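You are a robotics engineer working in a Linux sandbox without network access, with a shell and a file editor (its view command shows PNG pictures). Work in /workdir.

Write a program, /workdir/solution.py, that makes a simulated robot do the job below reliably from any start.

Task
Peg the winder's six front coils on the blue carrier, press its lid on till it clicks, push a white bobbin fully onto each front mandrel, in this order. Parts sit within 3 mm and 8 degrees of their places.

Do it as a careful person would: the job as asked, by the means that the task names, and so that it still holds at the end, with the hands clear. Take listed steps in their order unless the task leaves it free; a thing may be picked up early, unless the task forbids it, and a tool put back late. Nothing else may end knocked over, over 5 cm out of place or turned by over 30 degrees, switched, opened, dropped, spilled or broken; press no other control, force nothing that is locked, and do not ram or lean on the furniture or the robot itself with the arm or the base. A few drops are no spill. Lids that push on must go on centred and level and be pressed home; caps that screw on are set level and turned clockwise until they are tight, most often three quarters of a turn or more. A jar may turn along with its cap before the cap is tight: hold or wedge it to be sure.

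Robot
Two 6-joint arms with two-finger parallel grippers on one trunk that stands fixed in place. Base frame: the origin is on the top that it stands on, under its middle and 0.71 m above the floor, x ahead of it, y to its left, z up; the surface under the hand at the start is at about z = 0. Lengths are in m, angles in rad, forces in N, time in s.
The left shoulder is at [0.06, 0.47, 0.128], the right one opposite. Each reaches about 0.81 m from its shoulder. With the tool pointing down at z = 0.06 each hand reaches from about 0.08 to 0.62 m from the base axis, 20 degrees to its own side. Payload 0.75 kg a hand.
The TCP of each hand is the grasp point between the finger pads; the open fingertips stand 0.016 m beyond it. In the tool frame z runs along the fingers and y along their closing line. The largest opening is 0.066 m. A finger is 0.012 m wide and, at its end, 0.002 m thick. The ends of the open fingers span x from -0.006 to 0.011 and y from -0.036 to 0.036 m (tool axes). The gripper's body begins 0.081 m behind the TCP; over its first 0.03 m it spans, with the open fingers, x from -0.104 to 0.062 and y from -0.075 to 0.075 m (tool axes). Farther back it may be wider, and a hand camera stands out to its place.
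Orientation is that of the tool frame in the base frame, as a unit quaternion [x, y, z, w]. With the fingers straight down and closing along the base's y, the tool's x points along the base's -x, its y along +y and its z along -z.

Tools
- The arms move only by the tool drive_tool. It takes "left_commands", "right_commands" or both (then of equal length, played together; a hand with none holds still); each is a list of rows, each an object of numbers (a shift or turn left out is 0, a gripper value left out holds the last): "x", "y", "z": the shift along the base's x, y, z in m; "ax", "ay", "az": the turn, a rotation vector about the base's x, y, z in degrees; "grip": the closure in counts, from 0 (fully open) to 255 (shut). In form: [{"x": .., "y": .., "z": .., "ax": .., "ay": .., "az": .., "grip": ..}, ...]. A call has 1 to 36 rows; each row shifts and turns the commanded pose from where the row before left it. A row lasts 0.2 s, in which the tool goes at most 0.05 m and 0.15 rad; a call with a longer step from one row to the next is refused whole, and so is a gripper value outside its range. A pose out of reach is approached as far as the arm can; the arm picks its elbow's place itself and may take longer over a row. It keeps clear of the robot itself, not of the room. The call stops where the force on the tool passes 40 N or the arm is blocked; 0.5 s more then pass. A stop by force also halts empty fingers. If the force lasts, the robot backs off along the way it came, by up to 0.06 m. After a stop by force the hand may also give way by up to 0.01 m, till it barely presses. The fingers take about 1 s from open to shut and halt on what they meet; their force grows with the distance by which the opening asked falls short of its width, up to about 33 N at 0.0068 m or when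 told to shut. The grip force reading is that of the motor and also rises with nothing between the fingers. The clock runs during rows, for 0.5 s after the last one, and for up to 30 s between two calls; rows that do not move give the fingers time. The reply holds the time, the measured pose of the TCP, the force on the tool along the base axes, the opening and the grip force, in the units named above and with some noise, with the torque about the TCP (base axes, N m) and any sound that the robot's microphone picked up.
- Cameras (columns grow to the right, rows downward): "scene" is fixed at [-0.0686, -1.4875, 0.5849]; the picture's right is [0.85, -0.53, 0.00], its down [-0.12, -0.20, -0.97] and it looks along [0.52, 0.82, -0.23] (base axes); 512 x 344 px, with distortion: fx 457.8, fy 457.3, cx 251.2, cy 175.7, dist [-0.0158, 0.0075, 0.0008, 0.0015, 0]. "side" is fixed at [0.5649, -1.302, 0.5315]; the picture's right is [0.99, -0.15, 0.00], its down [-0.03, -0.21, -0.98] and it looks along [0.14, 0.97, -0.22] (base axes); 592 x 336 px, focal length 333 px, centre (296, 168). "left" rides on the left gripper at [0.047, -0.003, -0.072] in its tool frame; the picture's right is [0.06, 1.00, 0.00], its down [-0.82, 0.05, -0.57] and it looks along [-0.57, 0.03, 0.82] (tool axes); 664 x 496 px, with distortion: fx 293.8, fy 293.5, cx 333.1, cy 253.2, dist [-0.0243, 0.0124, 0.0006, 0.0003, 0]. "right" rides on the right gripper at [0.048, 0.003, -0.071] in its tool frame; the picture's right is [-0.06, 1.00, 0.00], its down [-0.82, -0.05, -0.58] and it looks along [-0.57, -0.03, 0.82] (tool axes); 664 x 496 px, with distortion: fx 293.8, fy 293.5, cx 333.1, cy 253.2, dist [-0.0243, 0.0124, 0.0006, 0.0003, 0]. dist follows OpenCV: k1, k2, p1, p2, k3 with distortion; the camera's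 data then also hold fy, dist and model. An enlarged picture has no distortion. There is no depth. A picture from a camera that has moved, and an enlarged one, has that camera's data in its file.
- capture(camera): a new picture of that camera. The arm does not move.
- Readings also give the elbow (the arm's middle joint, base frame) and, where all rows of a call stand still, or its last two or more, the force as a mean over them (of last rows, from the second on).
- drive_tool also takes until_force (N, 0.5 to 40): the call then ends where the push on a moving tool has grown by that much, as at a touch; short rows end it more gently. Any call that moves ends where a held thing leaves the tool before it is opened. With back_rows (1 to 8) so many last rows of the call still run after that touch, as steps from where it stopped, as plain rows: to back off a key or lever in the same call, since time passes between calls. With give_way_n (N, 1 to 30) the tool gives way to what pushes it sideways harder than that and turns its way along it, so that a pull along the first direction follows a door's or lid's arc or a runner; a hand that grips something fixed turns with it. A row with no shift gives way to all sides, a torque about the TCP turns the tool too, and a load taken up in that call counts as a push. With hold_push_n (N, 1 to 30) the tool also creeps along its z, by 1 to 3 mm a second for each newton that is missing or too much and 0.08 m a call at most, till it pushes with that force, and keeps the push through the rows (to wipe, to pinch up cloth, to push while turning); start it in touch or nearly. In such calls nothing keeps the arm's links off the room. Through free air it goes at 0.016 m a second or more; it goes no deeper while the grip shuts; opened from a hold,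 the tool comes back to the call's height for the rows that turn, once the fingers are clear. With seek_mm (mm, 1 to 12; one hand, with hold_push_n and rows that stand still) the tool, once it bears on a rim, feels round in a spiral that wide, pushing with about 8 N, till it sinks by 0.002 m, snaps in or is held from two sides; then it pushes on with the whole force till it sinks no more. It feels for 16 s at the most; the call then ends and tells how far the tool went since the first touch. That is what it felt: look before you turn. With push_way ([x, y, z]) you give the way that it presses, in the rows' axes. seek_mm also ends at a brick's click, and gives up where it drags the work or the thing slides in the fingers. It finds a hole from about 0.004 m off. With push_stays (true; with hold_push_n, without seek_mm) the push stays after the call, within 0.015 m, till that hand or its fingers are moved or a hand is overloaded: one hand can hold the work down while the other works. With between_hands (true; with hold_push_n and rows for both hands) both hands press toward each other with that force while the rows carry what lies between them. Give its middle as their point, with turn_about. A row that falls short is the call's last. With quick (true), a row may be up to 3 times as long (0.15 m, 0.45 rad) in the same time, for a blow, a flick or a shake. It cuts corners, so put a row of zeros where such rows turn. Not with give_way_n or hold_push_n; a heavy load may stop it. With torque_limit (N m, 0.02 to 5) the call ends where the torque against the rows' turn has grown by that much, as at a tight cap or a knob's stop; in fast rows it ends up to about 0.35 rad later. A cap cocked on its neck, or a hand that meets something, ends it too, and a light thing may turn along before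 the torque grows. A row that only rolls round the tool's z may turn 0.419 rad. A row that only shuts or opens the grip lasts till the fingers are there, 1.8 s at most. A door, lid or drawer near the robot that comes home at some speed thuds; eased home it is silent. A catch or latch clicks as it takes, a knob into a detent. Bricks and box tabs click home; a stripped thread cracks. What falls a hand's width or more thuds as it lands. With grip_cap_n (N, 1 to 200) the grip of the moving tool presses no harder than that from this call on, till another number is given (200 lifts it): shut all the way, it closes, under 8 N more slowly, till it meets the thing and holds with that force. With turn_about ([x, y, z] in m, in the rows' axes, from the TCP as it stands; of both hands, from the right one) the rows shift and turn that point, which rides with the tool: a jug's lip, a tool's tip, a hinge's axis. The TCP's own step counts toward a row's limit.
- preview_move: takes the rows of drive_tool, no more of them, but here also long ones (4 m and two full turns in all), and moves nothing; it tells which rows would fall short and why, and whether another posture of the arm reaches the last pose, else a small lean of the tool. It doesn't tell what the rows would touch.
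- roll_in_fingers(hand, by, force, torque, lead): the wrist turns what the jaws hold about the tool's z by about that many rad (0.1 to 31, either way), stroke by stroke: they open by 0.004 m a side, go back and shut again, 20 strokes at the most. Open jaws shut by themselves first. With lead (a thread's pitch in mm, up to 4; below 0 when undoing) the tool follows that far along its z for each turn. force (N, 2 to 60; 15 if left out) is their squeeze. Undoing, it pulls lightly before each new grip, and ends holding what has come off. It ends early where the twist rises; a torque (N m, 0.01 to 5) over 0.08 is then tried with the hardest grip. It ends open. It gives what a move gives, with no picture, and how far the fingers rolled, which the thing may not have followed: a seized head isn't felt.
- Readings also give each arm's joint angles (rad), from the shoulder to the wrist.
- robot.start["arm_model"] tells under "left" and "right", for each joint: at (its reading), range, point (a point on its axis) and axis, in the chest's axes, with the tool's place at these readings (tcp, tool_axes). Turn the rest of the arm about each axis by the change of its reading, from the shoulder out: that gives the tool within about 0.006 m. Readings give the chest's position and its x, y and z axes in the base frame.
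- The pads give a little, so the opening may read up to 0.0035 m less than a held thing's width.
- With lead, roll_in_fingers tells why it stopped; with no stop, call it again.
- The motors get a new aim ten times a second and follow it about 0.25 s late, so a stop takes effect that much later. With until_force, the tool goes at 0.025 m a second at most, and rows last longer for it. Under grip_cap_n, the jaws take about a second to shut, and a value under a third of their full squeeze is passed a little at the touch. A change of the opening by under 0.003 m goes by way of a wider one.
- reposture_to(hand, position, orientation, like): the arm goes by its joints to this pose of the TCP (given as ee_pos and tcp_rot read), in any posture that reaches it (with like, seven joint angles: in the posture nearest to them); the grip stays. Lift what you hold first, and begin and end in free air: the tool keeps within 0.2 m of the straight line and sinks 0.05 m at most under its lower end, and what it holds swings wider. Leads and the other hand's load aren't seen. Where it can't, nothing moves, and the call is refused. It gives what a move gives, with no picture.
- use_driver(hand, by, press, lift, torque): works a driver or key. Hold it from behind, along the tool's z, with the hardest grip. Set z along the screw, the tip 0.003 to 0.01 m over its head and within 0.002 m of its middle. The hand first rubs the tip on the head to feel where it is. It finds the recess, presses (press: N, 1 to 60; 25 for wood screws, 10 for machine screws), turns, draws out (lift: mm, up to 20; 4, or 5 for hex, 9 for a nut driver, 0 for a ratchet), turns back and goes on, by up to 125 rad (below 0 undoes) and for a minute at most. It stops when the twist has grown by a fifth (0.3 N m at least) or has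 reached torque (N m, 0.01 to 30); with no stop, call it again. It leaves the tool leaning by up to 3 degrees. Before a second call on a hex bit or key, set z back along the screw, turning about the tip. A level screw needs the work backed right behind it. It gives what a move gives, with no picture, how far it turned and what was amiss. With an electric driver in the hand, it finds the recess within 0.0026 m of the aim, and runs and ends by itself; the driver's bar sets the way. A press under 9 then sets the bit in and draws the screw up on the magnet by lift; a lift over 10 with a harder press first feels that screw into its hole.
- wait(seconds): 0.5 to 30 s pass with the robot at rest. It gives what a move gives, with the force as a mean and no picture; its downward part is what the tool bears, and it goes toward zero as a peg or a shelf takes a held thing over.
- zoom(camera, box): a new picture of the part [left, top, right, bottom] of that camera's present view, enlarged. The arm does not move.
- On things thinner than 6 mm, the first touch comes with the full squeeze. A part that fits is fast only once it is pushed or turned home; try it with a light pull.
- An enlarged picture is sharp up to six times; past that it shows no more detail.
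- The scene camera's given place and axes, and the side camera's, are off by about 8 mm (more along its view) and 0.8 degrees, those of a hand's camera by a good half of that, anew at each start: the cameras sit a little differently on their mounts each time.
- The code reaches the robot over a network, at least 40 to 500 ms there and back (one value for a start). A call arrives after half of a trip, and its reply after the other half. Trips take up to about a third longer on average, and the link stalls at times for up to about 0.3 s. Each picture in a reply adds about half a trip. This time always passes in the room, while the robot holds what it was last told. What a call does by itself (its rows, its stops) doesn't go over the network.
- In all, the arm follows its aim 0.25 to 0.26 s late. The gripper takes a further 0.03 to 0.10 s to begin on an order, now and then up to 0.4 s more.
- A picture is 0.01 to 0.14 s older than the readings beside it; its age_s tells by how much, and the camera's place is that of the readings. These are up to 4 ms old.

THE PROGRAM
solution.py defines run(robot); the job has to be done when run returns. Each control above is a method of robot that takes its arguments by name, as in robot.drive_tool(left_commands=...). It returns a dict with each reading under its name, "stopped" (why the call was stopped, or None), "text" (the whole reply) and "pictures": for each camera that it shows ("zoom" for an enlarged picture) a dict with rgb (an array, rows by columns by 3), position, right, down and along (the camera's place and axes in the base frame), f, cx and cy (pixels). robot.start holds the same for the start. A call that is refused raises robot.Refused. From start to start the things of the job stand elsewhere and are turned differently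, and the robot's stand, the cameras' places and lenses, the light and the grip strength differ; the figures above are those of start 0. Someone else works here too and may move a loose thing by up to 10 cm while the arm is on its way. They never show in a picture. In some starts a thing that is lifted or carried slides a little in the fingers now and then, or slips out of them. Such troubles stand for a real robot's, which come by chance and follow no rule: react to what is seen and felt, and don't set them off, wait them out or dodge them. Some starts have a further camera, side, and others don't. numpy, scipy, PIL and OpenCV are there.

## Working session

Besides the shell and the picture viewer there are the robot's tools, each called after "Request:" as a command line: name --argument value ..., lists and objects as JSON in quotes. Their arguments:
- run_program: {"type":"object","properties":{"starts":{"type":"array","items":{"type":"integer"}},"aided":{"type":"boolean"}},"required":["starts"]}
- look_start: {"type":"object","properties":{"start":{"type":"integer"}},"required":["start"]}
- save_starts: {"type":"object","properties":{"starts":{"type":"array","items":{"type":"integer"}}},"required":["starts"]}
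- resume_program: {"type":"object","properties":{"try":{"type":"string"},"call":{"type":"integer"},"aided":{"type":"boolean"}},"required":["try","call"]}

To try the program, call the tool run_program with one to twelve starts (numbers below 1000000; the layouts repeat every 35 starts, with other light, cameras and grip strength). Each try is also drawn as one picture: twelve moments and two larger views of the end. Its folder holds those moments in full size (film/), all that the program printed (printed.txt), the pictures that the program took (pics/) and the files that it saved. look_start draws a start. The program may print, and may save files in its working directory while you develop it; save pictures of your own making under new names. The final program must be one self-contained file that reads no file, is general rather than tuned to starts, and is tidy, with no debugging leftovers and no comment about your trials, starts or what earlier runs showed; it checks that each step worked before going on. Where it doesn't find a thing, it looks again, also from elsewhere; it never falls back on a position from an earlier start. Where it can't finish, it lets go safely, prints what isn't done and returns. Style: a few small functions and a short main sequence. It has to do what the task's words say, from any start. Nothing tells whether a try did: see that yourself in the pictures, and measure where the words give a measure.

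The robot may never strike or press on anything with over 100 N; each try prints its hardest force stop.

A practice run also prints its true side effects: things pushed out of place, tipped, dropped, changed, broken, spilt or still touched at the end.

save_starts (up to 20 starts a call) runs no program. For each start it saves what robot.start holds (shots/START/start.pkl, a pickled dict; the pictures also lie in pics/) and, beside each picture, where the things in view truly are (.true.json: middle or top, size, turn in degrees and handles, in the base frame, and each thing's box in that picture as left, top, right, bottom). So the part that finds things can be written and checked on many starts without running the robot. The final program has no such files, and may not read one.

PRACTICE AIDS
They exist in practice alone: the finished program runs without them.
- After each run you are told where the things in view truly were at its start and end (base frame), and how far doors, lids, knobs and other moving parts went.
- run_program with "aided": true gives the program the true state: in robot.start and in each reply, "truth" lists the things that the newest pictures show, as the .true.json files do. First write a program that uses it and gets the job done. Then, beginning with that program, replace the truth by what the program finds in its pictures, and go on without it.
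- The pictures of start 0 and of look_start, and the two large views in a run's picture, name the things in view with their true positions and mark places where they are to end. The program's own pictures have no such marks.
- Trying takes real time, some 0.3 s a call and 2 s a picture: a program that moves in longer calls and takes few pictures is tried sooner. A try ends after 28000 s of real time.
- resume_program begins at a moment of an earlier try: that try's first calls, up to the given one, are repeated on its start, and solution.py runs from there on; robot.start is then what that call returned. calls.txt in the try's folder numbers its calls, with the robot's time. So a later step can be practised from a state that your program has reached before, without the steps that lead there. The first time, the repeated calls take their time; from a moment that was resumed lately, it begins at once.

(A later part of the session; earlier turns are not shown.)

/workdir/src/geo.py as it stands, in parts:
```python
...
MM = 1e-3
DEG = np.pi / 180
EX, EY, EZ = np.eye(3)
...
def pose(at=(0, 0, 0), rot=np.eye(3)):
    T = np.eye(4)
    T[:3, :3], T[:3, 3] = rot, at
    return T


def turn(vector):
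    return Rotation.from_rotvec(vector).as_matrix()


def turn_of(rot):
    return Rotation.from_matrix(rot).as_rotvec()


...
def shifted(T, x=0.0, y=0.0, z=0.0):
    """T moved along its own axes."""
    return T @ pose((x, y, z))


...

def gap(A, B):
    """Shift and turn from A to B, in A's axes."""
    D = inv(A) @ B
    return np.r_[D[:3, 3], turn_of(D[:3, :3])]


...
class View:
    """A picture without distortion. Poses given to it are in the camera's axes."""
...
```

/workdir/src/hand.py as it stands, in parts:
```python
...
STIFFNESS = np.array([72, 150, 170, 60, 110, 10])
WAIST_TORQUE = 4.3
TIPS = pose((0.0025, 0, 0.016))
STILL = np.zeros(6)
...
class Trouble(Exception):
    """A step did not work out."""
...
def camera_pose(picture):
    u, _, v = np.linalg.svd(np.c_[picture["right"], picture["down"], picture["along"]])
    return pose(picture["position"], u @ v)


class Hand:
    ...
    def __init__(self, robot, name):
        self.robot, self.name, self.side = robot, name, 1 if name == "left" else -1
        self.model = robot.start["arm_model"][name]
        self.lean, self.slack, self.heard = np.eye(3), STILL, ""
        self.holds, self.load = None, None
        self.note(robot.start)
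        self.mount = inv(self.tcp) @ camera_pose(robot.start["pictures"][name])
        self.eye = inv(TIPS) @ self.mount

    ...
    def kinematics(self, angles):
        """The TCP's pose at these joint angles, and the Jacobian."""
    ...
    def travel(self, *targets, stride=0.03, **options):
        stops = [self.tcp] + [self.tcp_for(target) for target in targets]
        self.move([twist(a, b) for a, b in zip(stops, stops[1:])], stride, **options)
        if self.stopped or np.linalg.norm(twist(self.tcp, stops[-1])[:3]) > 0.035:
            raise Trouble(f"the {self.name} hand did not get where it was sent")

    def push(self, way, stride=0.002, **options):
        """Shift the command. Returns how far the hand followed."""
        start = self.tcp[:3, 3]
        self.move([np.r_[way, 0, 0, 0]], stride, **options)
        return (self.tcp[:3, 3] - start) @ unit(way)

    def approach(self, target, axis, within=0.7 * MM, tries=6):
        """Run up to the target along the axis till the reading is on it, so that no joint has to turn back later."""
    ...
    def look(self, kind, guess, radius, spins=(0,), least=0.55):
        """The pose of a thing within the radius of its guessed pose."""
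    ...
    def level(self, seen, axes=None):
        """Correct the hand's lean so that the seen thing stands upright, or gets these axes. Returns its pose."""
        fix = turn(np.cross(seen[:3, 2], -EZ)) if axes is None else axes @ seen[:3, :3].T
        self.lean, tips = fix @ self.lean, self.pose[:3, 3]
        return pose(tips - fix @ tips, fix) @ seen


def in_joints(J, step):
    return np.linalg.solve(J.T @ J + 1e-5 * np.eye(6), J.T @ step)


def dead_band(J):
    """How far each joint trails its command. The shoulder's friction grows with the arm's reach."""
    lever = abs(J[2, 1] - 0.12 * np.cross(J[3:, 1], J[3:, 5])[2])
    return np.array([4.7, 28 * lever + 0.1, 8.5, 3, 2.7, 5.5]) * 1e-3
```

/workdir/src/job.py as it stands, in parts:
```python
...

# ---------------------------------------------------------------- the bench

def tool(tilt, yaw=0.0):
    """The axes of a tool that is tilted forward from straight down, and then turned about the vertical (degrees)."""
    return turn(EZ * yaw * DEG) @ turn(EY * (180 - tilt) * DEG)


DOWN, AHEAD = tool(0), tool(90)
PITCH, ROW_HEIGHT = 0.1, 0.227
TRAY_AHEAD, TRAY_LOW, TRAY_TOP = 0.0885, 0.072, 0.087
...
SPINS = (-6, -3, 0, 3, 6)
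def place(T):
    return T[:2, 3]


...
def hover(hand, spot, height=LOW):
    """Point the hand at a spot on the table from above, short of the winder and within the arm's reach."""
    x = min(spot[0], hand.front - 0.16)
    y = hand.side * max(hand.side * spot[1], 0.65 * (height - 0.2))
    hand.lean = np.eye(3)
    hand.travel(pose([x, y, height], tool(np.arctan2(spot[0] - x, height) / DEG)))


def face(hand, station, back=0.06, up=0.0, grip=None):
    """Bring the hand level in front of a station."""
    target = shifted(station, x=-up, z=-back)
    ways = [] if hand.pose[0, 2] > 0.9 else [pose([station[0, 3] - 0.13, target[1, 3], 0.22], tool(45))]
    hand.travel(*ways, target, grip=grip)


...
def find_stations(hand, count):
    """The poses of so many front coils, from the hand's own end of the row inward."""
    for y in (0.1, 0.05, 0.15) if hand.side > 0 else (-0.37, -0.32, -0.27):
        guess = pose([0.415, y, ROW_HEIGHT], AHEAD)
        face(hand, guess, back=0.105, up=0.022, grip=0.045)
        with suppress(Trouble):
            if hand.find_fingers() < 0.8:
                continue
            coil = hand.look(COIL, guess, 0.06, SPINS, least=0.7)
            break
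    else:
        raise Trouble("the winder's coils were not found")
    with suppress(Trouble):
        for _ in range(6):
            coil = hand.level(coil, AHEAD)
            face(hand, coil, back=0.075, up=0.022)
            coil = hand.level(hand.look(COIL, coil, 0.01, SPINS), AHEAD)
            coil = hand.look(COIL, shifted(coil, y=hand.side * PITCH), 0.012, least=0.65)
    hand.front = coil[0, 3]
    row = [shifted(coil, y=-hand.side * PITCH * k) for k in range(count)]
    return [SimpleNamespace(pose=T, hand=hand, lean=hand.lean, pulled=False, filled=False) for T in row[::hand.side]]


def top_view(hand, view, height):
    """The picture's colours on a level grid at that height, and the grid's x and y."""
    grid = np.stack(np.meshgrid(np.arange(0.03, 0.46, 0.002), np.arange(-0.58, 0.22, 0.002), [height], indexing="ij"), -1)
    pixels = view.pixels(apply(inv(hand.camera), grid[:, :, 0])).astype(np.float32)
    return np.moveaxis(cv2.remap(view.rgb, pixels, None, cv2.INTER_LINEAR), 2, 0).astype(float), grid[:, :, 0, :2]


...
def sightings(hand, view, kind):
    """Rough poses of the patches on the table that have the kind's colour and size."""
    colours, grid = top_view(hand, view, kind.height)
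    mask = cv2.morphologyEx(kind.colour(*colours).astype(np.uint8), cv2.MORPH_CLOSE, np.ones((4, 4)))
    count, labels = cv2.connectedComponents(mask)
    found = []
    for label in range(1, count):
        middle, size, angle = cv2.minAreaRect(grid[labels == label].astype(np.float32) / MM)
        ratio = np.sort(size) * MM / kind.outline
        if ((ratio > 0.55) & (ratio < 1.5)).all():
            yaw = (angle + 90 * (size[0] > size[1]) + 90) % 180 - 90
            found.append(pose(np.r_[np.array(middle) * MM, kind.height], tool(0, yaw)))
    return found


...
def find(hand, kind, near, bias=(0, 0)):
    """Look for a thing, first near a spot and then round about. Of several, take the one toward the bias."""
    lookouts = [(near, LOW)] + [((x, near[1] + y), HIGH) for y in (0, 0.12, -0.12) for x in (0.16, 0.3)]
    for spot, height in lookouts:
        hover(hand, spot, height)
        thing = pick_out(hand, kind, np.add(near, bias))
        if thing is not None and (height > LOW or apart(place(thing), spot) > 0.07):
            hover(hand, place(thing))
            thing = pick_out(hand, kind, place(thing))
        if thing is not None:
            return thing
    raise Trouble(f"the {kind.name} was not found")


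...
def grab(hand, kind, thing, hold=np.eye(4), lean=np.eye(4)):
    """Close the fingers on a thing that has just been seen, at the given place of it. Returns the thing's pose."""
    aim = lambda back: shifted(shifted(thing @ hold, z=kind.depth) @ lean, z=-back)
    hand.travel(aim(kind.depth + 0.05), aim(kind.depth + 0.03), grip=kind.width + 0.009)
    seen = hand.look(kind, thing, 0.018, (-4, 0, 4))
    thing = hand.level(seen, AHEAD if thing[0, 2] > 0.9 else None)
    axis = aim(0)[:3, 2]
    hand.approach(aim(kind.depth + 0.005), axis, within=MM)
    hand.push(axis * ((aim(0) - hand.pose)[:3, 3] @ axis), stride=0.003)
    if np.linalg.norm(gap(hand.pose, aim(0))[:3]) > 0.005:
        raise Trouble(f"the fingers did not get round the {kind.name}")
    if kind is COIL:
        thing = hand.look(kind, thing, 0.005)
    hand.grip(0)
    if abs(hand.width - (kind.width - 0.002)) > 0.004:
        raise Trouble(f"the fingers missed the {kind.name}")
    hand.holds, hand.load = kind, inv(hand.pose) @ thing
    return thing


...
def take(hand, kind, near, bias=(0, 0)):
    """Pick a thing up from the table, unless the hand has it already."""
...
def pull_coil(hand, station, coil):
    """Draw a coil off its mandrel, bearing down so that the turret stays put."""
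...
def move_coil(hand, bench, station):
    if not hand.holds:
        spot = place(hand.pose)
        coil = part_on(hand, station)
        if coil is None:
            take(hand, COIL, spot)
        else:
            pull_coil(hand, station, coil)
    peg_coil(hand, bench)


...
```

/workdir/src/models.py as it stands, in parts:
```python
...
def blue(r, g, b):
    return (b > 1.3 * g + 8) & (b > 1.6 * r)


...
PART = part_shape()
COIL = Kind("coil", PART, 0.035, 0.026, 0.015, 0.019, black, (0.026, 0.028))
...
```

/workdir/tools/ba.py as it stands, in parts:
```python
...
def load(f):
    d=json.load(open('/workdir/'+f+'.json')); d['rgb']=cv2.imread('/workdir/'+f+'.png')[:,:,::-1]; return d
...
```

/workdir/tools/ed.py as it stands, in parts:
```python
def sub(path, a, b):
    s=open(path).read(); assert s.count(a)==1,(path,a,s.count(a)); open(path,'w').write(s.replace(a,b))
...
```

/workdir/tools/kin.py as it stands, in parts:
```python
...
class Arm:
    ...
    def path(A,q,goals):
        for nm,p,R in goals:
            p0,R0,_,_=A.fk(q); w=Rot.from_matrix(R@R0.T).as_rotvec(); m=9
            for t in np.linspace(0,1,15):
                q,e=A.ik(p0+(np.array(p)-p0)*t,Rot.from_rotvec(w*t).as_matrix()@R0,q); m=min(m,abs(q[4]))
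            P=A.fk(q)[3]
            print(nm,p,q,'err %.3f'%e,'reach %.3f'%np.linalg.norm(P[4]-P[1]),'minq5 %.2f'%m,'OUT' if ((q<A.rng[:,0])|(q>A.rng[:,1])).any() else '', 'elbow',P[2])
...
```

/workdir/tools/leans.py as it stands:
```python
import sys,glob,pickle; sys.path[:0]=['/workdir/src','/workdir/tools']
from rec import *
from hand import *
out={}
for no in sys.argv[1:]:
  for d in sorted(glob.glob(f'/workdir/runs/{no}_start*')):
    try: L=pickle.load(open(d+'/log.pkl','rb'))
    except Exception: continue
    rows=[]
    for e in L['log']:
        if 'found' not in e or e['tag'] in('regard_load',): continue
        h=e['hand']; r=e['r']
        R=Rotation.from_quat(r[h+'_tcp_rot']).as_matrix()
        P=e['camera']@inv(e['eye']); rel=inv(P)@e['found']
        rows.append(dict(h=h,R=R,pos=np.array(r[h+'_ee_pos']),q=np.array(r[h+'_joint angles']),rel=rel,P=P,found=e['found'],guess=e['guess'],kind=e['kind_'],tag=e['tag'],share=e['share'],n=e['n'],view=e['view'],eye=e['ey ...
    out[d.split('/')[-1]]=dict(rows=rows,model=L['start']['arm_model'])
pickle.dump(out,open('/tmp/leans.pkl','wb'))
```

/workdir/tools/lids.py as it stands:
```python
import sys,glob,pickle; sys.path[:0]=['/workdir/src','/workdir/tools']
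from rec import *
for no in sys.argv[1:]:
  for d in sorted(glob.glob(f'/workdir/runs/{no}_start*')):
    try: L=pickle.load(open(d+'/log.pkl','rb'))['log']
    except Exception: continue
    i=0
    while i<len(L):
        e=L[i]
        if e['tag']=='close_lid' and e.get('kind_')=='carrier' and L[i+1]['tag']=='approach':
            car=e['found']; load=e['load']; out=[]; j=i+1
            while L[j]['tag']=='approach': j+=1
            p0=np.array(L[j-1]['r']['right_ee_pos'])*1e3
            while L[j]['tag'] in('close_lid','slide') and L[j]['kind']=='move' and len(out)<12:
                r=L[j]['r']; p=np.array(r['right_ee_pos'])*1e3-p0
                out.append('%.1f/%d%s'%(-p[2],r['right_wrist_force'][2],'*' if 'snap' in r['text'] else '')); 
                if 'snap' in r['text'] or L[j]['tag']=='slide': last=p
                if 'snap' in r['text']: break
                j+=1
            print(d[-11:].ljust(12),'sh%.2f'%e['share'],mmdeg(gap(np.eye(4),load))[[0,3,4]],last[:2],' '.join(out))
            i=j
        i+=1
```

```bash
cd /workdir; cp -r src old/src_ctx7a; cat tools/ed.py
cat > /tmp/e.py <<'E'
import sys; sys.path.insert(0,'/workdir/tools')
from ed import *
sub(H,'''WAIST_TORQUE = 4.3
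''','''OFFSET_SPREAD = np.array([0.5, 0.5, 0.5, 1.5, 1.5, 1])
WAIST_TORQUE = 4.3
''')
sub(H,'''        self.holds, self.load = None, None
''','''        self.holds, self.load, self.leans_seen = None, None, np.zeros((0, 7))
''')
sub(H,'''        self.lean, tips = fix @ self.lean, self.pose[:3, 3]
        return pose(tips - fix @ tips, fix) @ seen
''','''        self.lean, tips = fix @ self.lean, self.pose[:3, 3]
        rows = np.c_[self.kinematics(self.angles)[1][3:], turn_of(self.lean)]
        self.leans_seen = np.vstack([self.leans_seen, rows[:2] if axes is None else rows])
        return pose(tips - fix @ tips, fix) @ seen

    def guess_lean(self):
        """Take the lean for this posture from the joint offsets that best explain all leans seen so far."""
        rows, leans = self.leans_seen[:, :6], self.leans_seen[:, 6]
        offsets = np.linalg.solve(rows.T @ rows + np.diag(OFFSET_SPREAD ** -2), rows.T @ leans)
        self.lean = turn(self.kinematics(self.angles)[1][3:] @ offsets)

    def home_in(self, kind, thing, stance, spins=(-4, 0, 4)):
        """Look at a thing from a stance before it, till it is seen just where it is expected. Returns its pose."""
        for _ in range(4):
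            self.travel(stance(thing))
            seen = self.look(kind, thing, 0.02, spins, least=0.5)
            change, thing = gap(thing, seen), self.level(seen, AHEAD if thing[0, 2] > 0.9 else None)
            if np.linalg.norm(change[:3]) < 0.008 and np.linalg.norm(change[3:5]) < 3 * DEG:
                return thing
        raise Trouble(f"the {kind.name} was not seen clearly")
''')
sub(J,'''def tool(tilt, yaw=0.0):
    """The axes of a tool that is tilted forward from straight down, and then turned about the vertical (degrees)."""
    return turn(EZ * yaw * DEG) @ turn(EY * (180 - tilt) * DEG)


DOWN, AHEAD = tool(0), tool(90)
''','')
sub(J,'''# ---------------------------------------------------------------- the bench

''','''# ---------------------------------------------------------------- the bench

''')
sub(G,'''def gap(A, B):''','''def tool(tilt, yaw=0.0):
    """The axes of a tool that is tilted forward from straight down, and then turned about the vertical (degrees)."""
    return turn(EZ * yaw * DEG) @ turn(EY * (180 - tilt) * DEG)


def gap(A, B):''')
sub(H,'''TIPS = pose''','''DOWN, AHEAD = tool(0), tool(90)
TIPS = pose''')
sub(J,'''    hand.travel(pose([x, y, height], tool(np.arctan2(spot[0] - x, height) / DEG)))
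''','''    hand.travel(pose([x, y, height], tool(np.arctan2(spot[0] - x, height) / DEG)))
    hand.guess_lean()
''')
sub(J,'''    with suppress(Trouble):
        for _ in range(6):
            coil = hand.level(coil, AHEAD)
            face(hand, coil, back=0.075, up=0.022)
            coil = hand.level(hand.look(COIL, coil, 0.01, SPINS), AHEAD)
            coil = hand.look(COIL, shifted(coil, y=hand.side * PITCH), 0.012, least=0.65)
''','''    for _ in range(6):
        coil = hand.home_in(COIL, hand.level(coil, AHEAD), lambda T: shifted(T, x=-0.022, z=-0.075), SPINS)
        try:
            coil = hand.look(COIL, shifted(coil, y=hand.side * PITCH), 0.015, (-3, 0, 3), least=0.6)
        except Trouble:
            break
''')
sub(J,'''    aim = lambda back: shifted(shifted(thing @ hold, z=kind.depth) @ lean, z=-back)
    hand.travel(aim(kind.depth + 0.05), aim(kind.depth + 0.03), grip=kind.width + 0.009)
    seen = hand.look(kind, thing, 0.018, (-4, 0, 4))
    thing = hand.level(seen, AHEAD if thing[0, 2] > 0.9 else None)
    axis = aim(0)[:3, 2]
    hand.approach(aim(kind.depth + 0.005), axis, within=MM)
    hand.push(axis * ((aim(0) - hand.pose)[:3, 3] @ axis), stride=0.003)
    if np.linalg.norm(gap(hand.pose, aim(0))[:3]) > 0.005:
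''','''    before = lambda T, back: shifted(shifted(T @ hold, z=kind.depth) @ lean, z=-kind.depth - back)
    hand.travel(before(thing, 0.05), grip=kind.width + 0.009)
    thing = hand.home_in(kind, thing, lambda T: before(T, 0.03))
    target = before(thing, -kind.depth)
    axis = target[:3, 2]
    hand.approach(before(thing, 0.005), axis, within=MM)
    hand.push(axis * ((target - hand.pose)[:3, 3] @ axis), stride=0.003)
    if np.linalg.norm(gap(hand.pose, target)[:3]) > 0.005:
''')
sub(J,'''            hover(hand, place(thing))
''','''            hover(hand, place(thing) + (spot - place(thing)) / 4)
''')
E
python /tmp/e.py; sed -n 1,16p src/job.py
```

```text
def sub(path, a, b):
    s=open(path).read(); assert s.count(a)==1,(path,a,s.count(a)); open(path,'w').write(s.replace(a,b))
H='/workdir/src/hand.py'; J='/workdir/src/job.py'; M='/workdir/src/models.py'; G='/workdir/src/geo.py'
from hand import *


# ---------------------------------------------------------------- the bench

PITCH, ROW_HEIGHT = 0.1, 0.227
TRAY_AHEAD, TRAY_LOW, TRAY_TOP = 0.0885, 0.072, 0.087
WORK_SPOT, LID_SPOT, SWAP_SPOT = np.array([(0.2, 0.005), (0.1, -0.2), (0.14, -0.075)])
LOW, HIGH = 0.15, 0.24
SPINS = (-6, -3, 0, 3, 6)


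def place(T):
    return T[:2, 3]
```

```bash
cd /workdir; cat > /tmp/c.py <<'E'
import sys,pickle; sys.path[:0]=['/workdir/src','/workdir/tools']
from rec import *
np.set_printoptions(precision=2)
D=pickle.load(open('/tmp/leans.pkl','rb'))
g={}
for k,v in D.items():
    if k=='031_start29': continue
    for r in v['rows']:
        key=(r['tag'],r['kind'],'ahead' if r['found'][0,2]>.8 else 'down')
        g.setdefault(key,[]).append((r['share'],np.abs(gap(r['guess'],r['found'])[:3]).max()*1e3,np.linalg.norm(gap(r['guess'],r['found'])[3:5])/DEG))
for k,v in sorted(g.items()):
    v=np.array(v); print(k,len(v),'share',np.percentile(v[:,0],[0,1,5,25,50]),'shift',np.percentile(v[:,1],[50,95,100]).round(1),'tilt',np.percentile(v[:,2],[50,95,100]).round(1))
E
python /tmp/c.py
```

```text
('close_lid', 'carrier', 'down') 64 share [0.57 0.58 0.6  0.66 0.69] shift [2.4 4.7 5.2] tilt [1.1 3.3 3.8]
('find_stations', 'coil', 'ahead') 188 share [0.01 0.02 0.02 0.31 0.85] shift [12.  35.1 47.2] tilt [1.1 4.3 5.5]
('grab', 'carrier', 'down') 32 share [0.11 0.28 0.67 0.71 0.75] shift [2.5 4.2 8.7] tilt [0.9 1.9 2.5]
('grab', 'coil', 'ahead') 252 share [0.67 0.69 0.74 0.77 0.8 ] shift [0.9 2.2 8.2] tilt [0.7 1.5 2.6]
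('grab', 'coil', 'down') 255 share [0.14 0.24 0.7  0.78 0.83] shift [ 2.3  7.  14. ] tilt [0.6 2.1 6.6]
('grab', 'lid', 'down') 64 share [0.14 0.56 0.9  0.93 0.94] shift [ 4.9  7.9 18.8] tilt [0.9 3.7 4.8]
('mount_bobbin', 'mandrel', 'ahead') 189 share [0.53 0.61 0.64 0.71 0.75] shift [1.8 6.5 7.6] tilt [0.8 2.4 3.1]
('part_on', 'coil', 'ahead') 374 share [0.73 0.76 0.79 0.85 0.9 ] shift [ 4.4  7.4 11.7] tilt [0.7 1.9 4.5]
('peg_coil', 'carrier', 'down') 195 share [0.53 0.6  0.68 0.75 0.79] shift [2.3 4.7 6.6] tilt [0.7 1.8 2.8]
('peg_coil', 'coil', 'down') 186 share [0.68 0.7  0.73 0.77 0.81] shift [1.4 2.3 4.5] tilt [1.8 2.8 3.5]
('pick_out', 'carrier', 'down') 262 share [0.26 0.62 0.65 0.69 0.72] shift [ 3.3  7.2 38.7] tilt [ 2.1  4.3 11.5]
('pick_out', 'coil', 'down') 380 share [0.   0.   0.1  0.23 0.78] shift [ 5.3 20.3 28.6] tilt [2.6 5.5 7.3]
('pick_out', 'lid', 'down') 66 share [0.8  0.81 0.84 0.91 0.93] shift [ 4.3  9.2 10.6] tilt [2.3 4.7 5.8]
```

```bash
cd /workdir; cat > /tmp/e.py <<'E'
import sys; sys.path.insert(0,'/workdir/tools')
from ed import *
sub(J,'''    """Rough poses of the patches on the table that have the kind's colour and size."""
    colours, grid = top_view(hand, view, kind.height)
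    mask = cv2.morphologyEx(kind.colour(*colours).astype(np.uint8), cv2.MORPH_CLOSE, np.ones((4, 4)))
    count, labels = cv2.connectedComponents(mask)
''','''    """Rough poses of the patches on the table that have the kind's colour and size. Pegged coils don't count."""
    colours, grid = top_view(hand, view, kind.height)
    filled = lambda colour, gaps: cv2.morphologyEx(colour(*colours).astype(np.uint8), cv2.MORPH_CLOSE, np.ones(gaps))
    mask = filled(kind.colour, (4, 4))
    count, labels = cv2.connectedComponents(mask * (1 - filled(blue, (31, 31))) if kind.shape is PART else mask)
''')
sub(J,'''        if coil is None:
            take(hand, COIL, spot)
        else:
            pull_coil(hand, station, coil)
''','''        if coil is None and station.pulled:
            take(hand, COIL, spot)
        else:
            pull_coil(hand, station, station.pose if coil is None else coil)
''')
E
python /tmp/e.py
cat > /tmp/d.py <<'E'
import sys,pickle; sys.path[:0]=['/workdir/src','/workdir/tools']
from rec import *
import job as J
from types import SimpleNamespace as NS
L=pickle.load(open('/workdir/runs/031_start29/log.pkl','rb'))['log']
ims=[]
for i,e in enumerate(L):
    if e['name']=='capture' and e['n'] in(586,590,771,823,862,901,421,479):
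        cam=J.camera_pose(e['pic']); v=View(e['pic']); h=NS(camera=cam)
        col,grid=J.top_view(h,v,0.025)
        f=cv2.morphologyEx(J.blue(*col).astype(np.uint8),cv2.MORPH_CLOSE,np.ones((31,31)))
        im=np.moveaxis(col,0,2).astype(np.uint8).copy()
        for c in cv2.findContours(f,cv2.RETR_LIST,cv2.CHAIN_APPROX_NONE)[0]: cv2.drawContours(im,[c],-1,(255,0,0),1)
        for T in J.sightings(h,v,J.BOBBIN): cv2.circle(im,(int((T[1,3]+.58)/.002),int((T[0,3]-.03)/.002)),8,(0,255,0),1)
        ims.append(im[::-1,::-1])
print(len(ims))
while len(ims)%3: ims.append(ims[0]*0)
cv2.imwrite('/tmp/m.jpg',np.vstack([np.hstack(ims[k:k+3]) for k in range(0,len(ims),3)])[:,:,::-1])
E
python /tmp/d.py
```

```text
8
```

View /tmp/m.jpg

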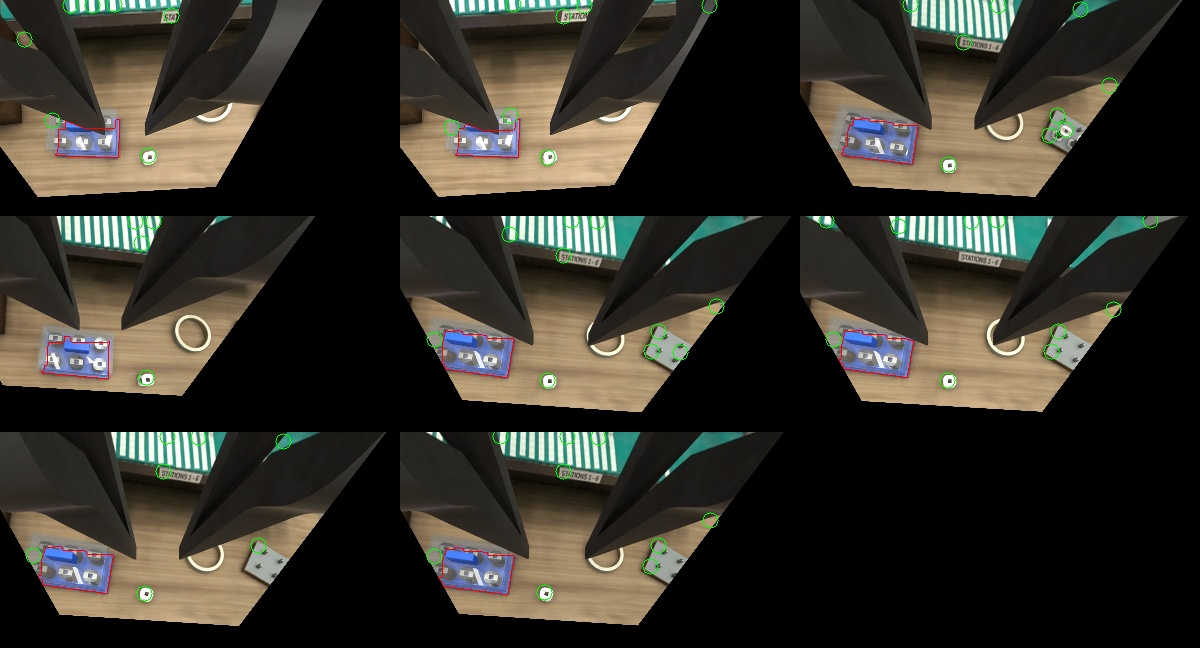

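```bash
cd /workdir; cat > /tmp/e.py <<'E'
import sys; sys.path.insert(0,'/workdir/tools')
from ed import *
sub(J,'''    filled = lambda colour, gaps: cv2.morphologyEx(colour(*colours).astype(np.uint8), cv2.MORPH_CLOSE, np.ones(gaps))
    mask = filled(kind.colour, (4, 4))
    count, labels = cv2.connectedComponents(mask * (1 - filled(blue, (31, 31))) if kind.shape is PART else mask)
''','''    mask = cv2.morphologyEx(kind.colour(*colours).astype(np.uint8), cv2.MORPH_CLOSE, np.ones((4, 4)))
    if kind.shape is PART:
        mask[cv2.blur(blue(*colours) * 1.0, (27, 27)) > 0.04] = 0
    count, labels = cv2.connectedComponents(mask)
''')
E
python /tmp/e.py
cat > /tmp/d.py <<'E'
import sys,pickle,glob; sys.path[:0]=['/workdir/src','/workdir/tools']
from rec import *
import job as J
from types import SimpleNamespace as NS
tot=lost=0
for d in sorted(glob.glob('/workdir/runs/03[01]_start*')):
  L=pickle.load(open(d+'/log.pkl','rb'))['log']; n=0; bad=[]
  for i,e in enumerate(L):
    if e['name']=='capture' and L[i+1].get('kind_')=='coil':
        cam=J.camera_pose(e['pic']); v=View(e['pic']); h=NS(camera=L[i+1]['camera'])
        S=J.sightings(h,v,J.BOBBIN); j=i+1
        while L[j].get('kind_')=='coil':
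            if L[j]['share']>.55:
                tot+=1
                if min([np.linalg.norm((T-L[j]['guess'])[:2,3]) for T in S],default=1)>.004: bad.append((L[j]['n'],(L[j]['guess'][:2,3]*1e3).round()))
            j+=1
  if bad: print(d[-11:],bad)
print(tot)
E
python /tmp/d.py
```

```text
030_start13 [(522, array([ 224., -480.]))]
030_start16 [(421, array([ 272., -410.]))]
030_start23 [(480, array([ 264., -320.]))]
030_start24 [(275, array([ 296., -420.]))]
030_start34 [(425, array([ 188., -344.]))]
031_start13 [(590, array([ 220., -478.]))]
031_start22 [(518, array([ 288., -446.]))]
031_start25 [(399, array([ 238., -336.]))]
031_start28 [(307, array([ 264., -462.])), (509, array([ 206., -438.])), (611, array([ 216., -490.]))]
031_start29 [(588, array([176.,  78.])), (591, array([164.,  26.])), (864, array([172.,  46.])), (903, array([168.,  44.])), (947, array([165.,  63.])), (986, array([160.,  64.]))]
031_start30 [(504, array([ 246., -448.]))]
031_start34 [(528, array([ 208., -388.]))]
229
```

```bash
cd /workdir; cat > /tmp/d.py <<'E'
import sys,pickle,glob; sys.path[:0]=['/workdir/src','/workdir/tools']
from rec import *
import job as J
from types import SimpleNamespace as NS
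for d in sorted(glob.glob('/workdir/runs/03[01]_start*')):
  L=pickle.load(open(d+'/log.pkl','rb'))['log']; out=[]
  for i,e in enumerate(L):
    if e['name']=='capture' and L[i+1].get('kind_')=='coil':
        v=View(e['pic']); h=NS(camera=L[i+1]['camera'])
        col,grid=J.top_view(h,v,0.025); b=cv2.blur(J.blue(*col)*1.0,(27,27))
        out.append(b[grid[...,1]<-.25].max())
  print(d[-11:],'%.3f'%max(out),end='; ')
E
python /tmp/d.py
```

```text
030_start11 0.000; 030_start13 0.000; 030_start14 0.000; 030_start16 0.000; 030_start17 0.000; 030_start18 0.000; 030_start20 0.000; 030_start21 0.000; 030_start22 0.000; 030_start23 0.000; 030_start24 0.000; 030_start34 0.000; 031_start13 0.000; 031_start21 0.000; 031_start22 0.000; 031_start25 0.000; 031_start26 0.000; 031_start27 0.000; 031_start28 0.000; 031_start29 0.000; 031_start30 0.000; 031_start32 0.000; 031_start33 0.000; 031_start34 0.000; 
```

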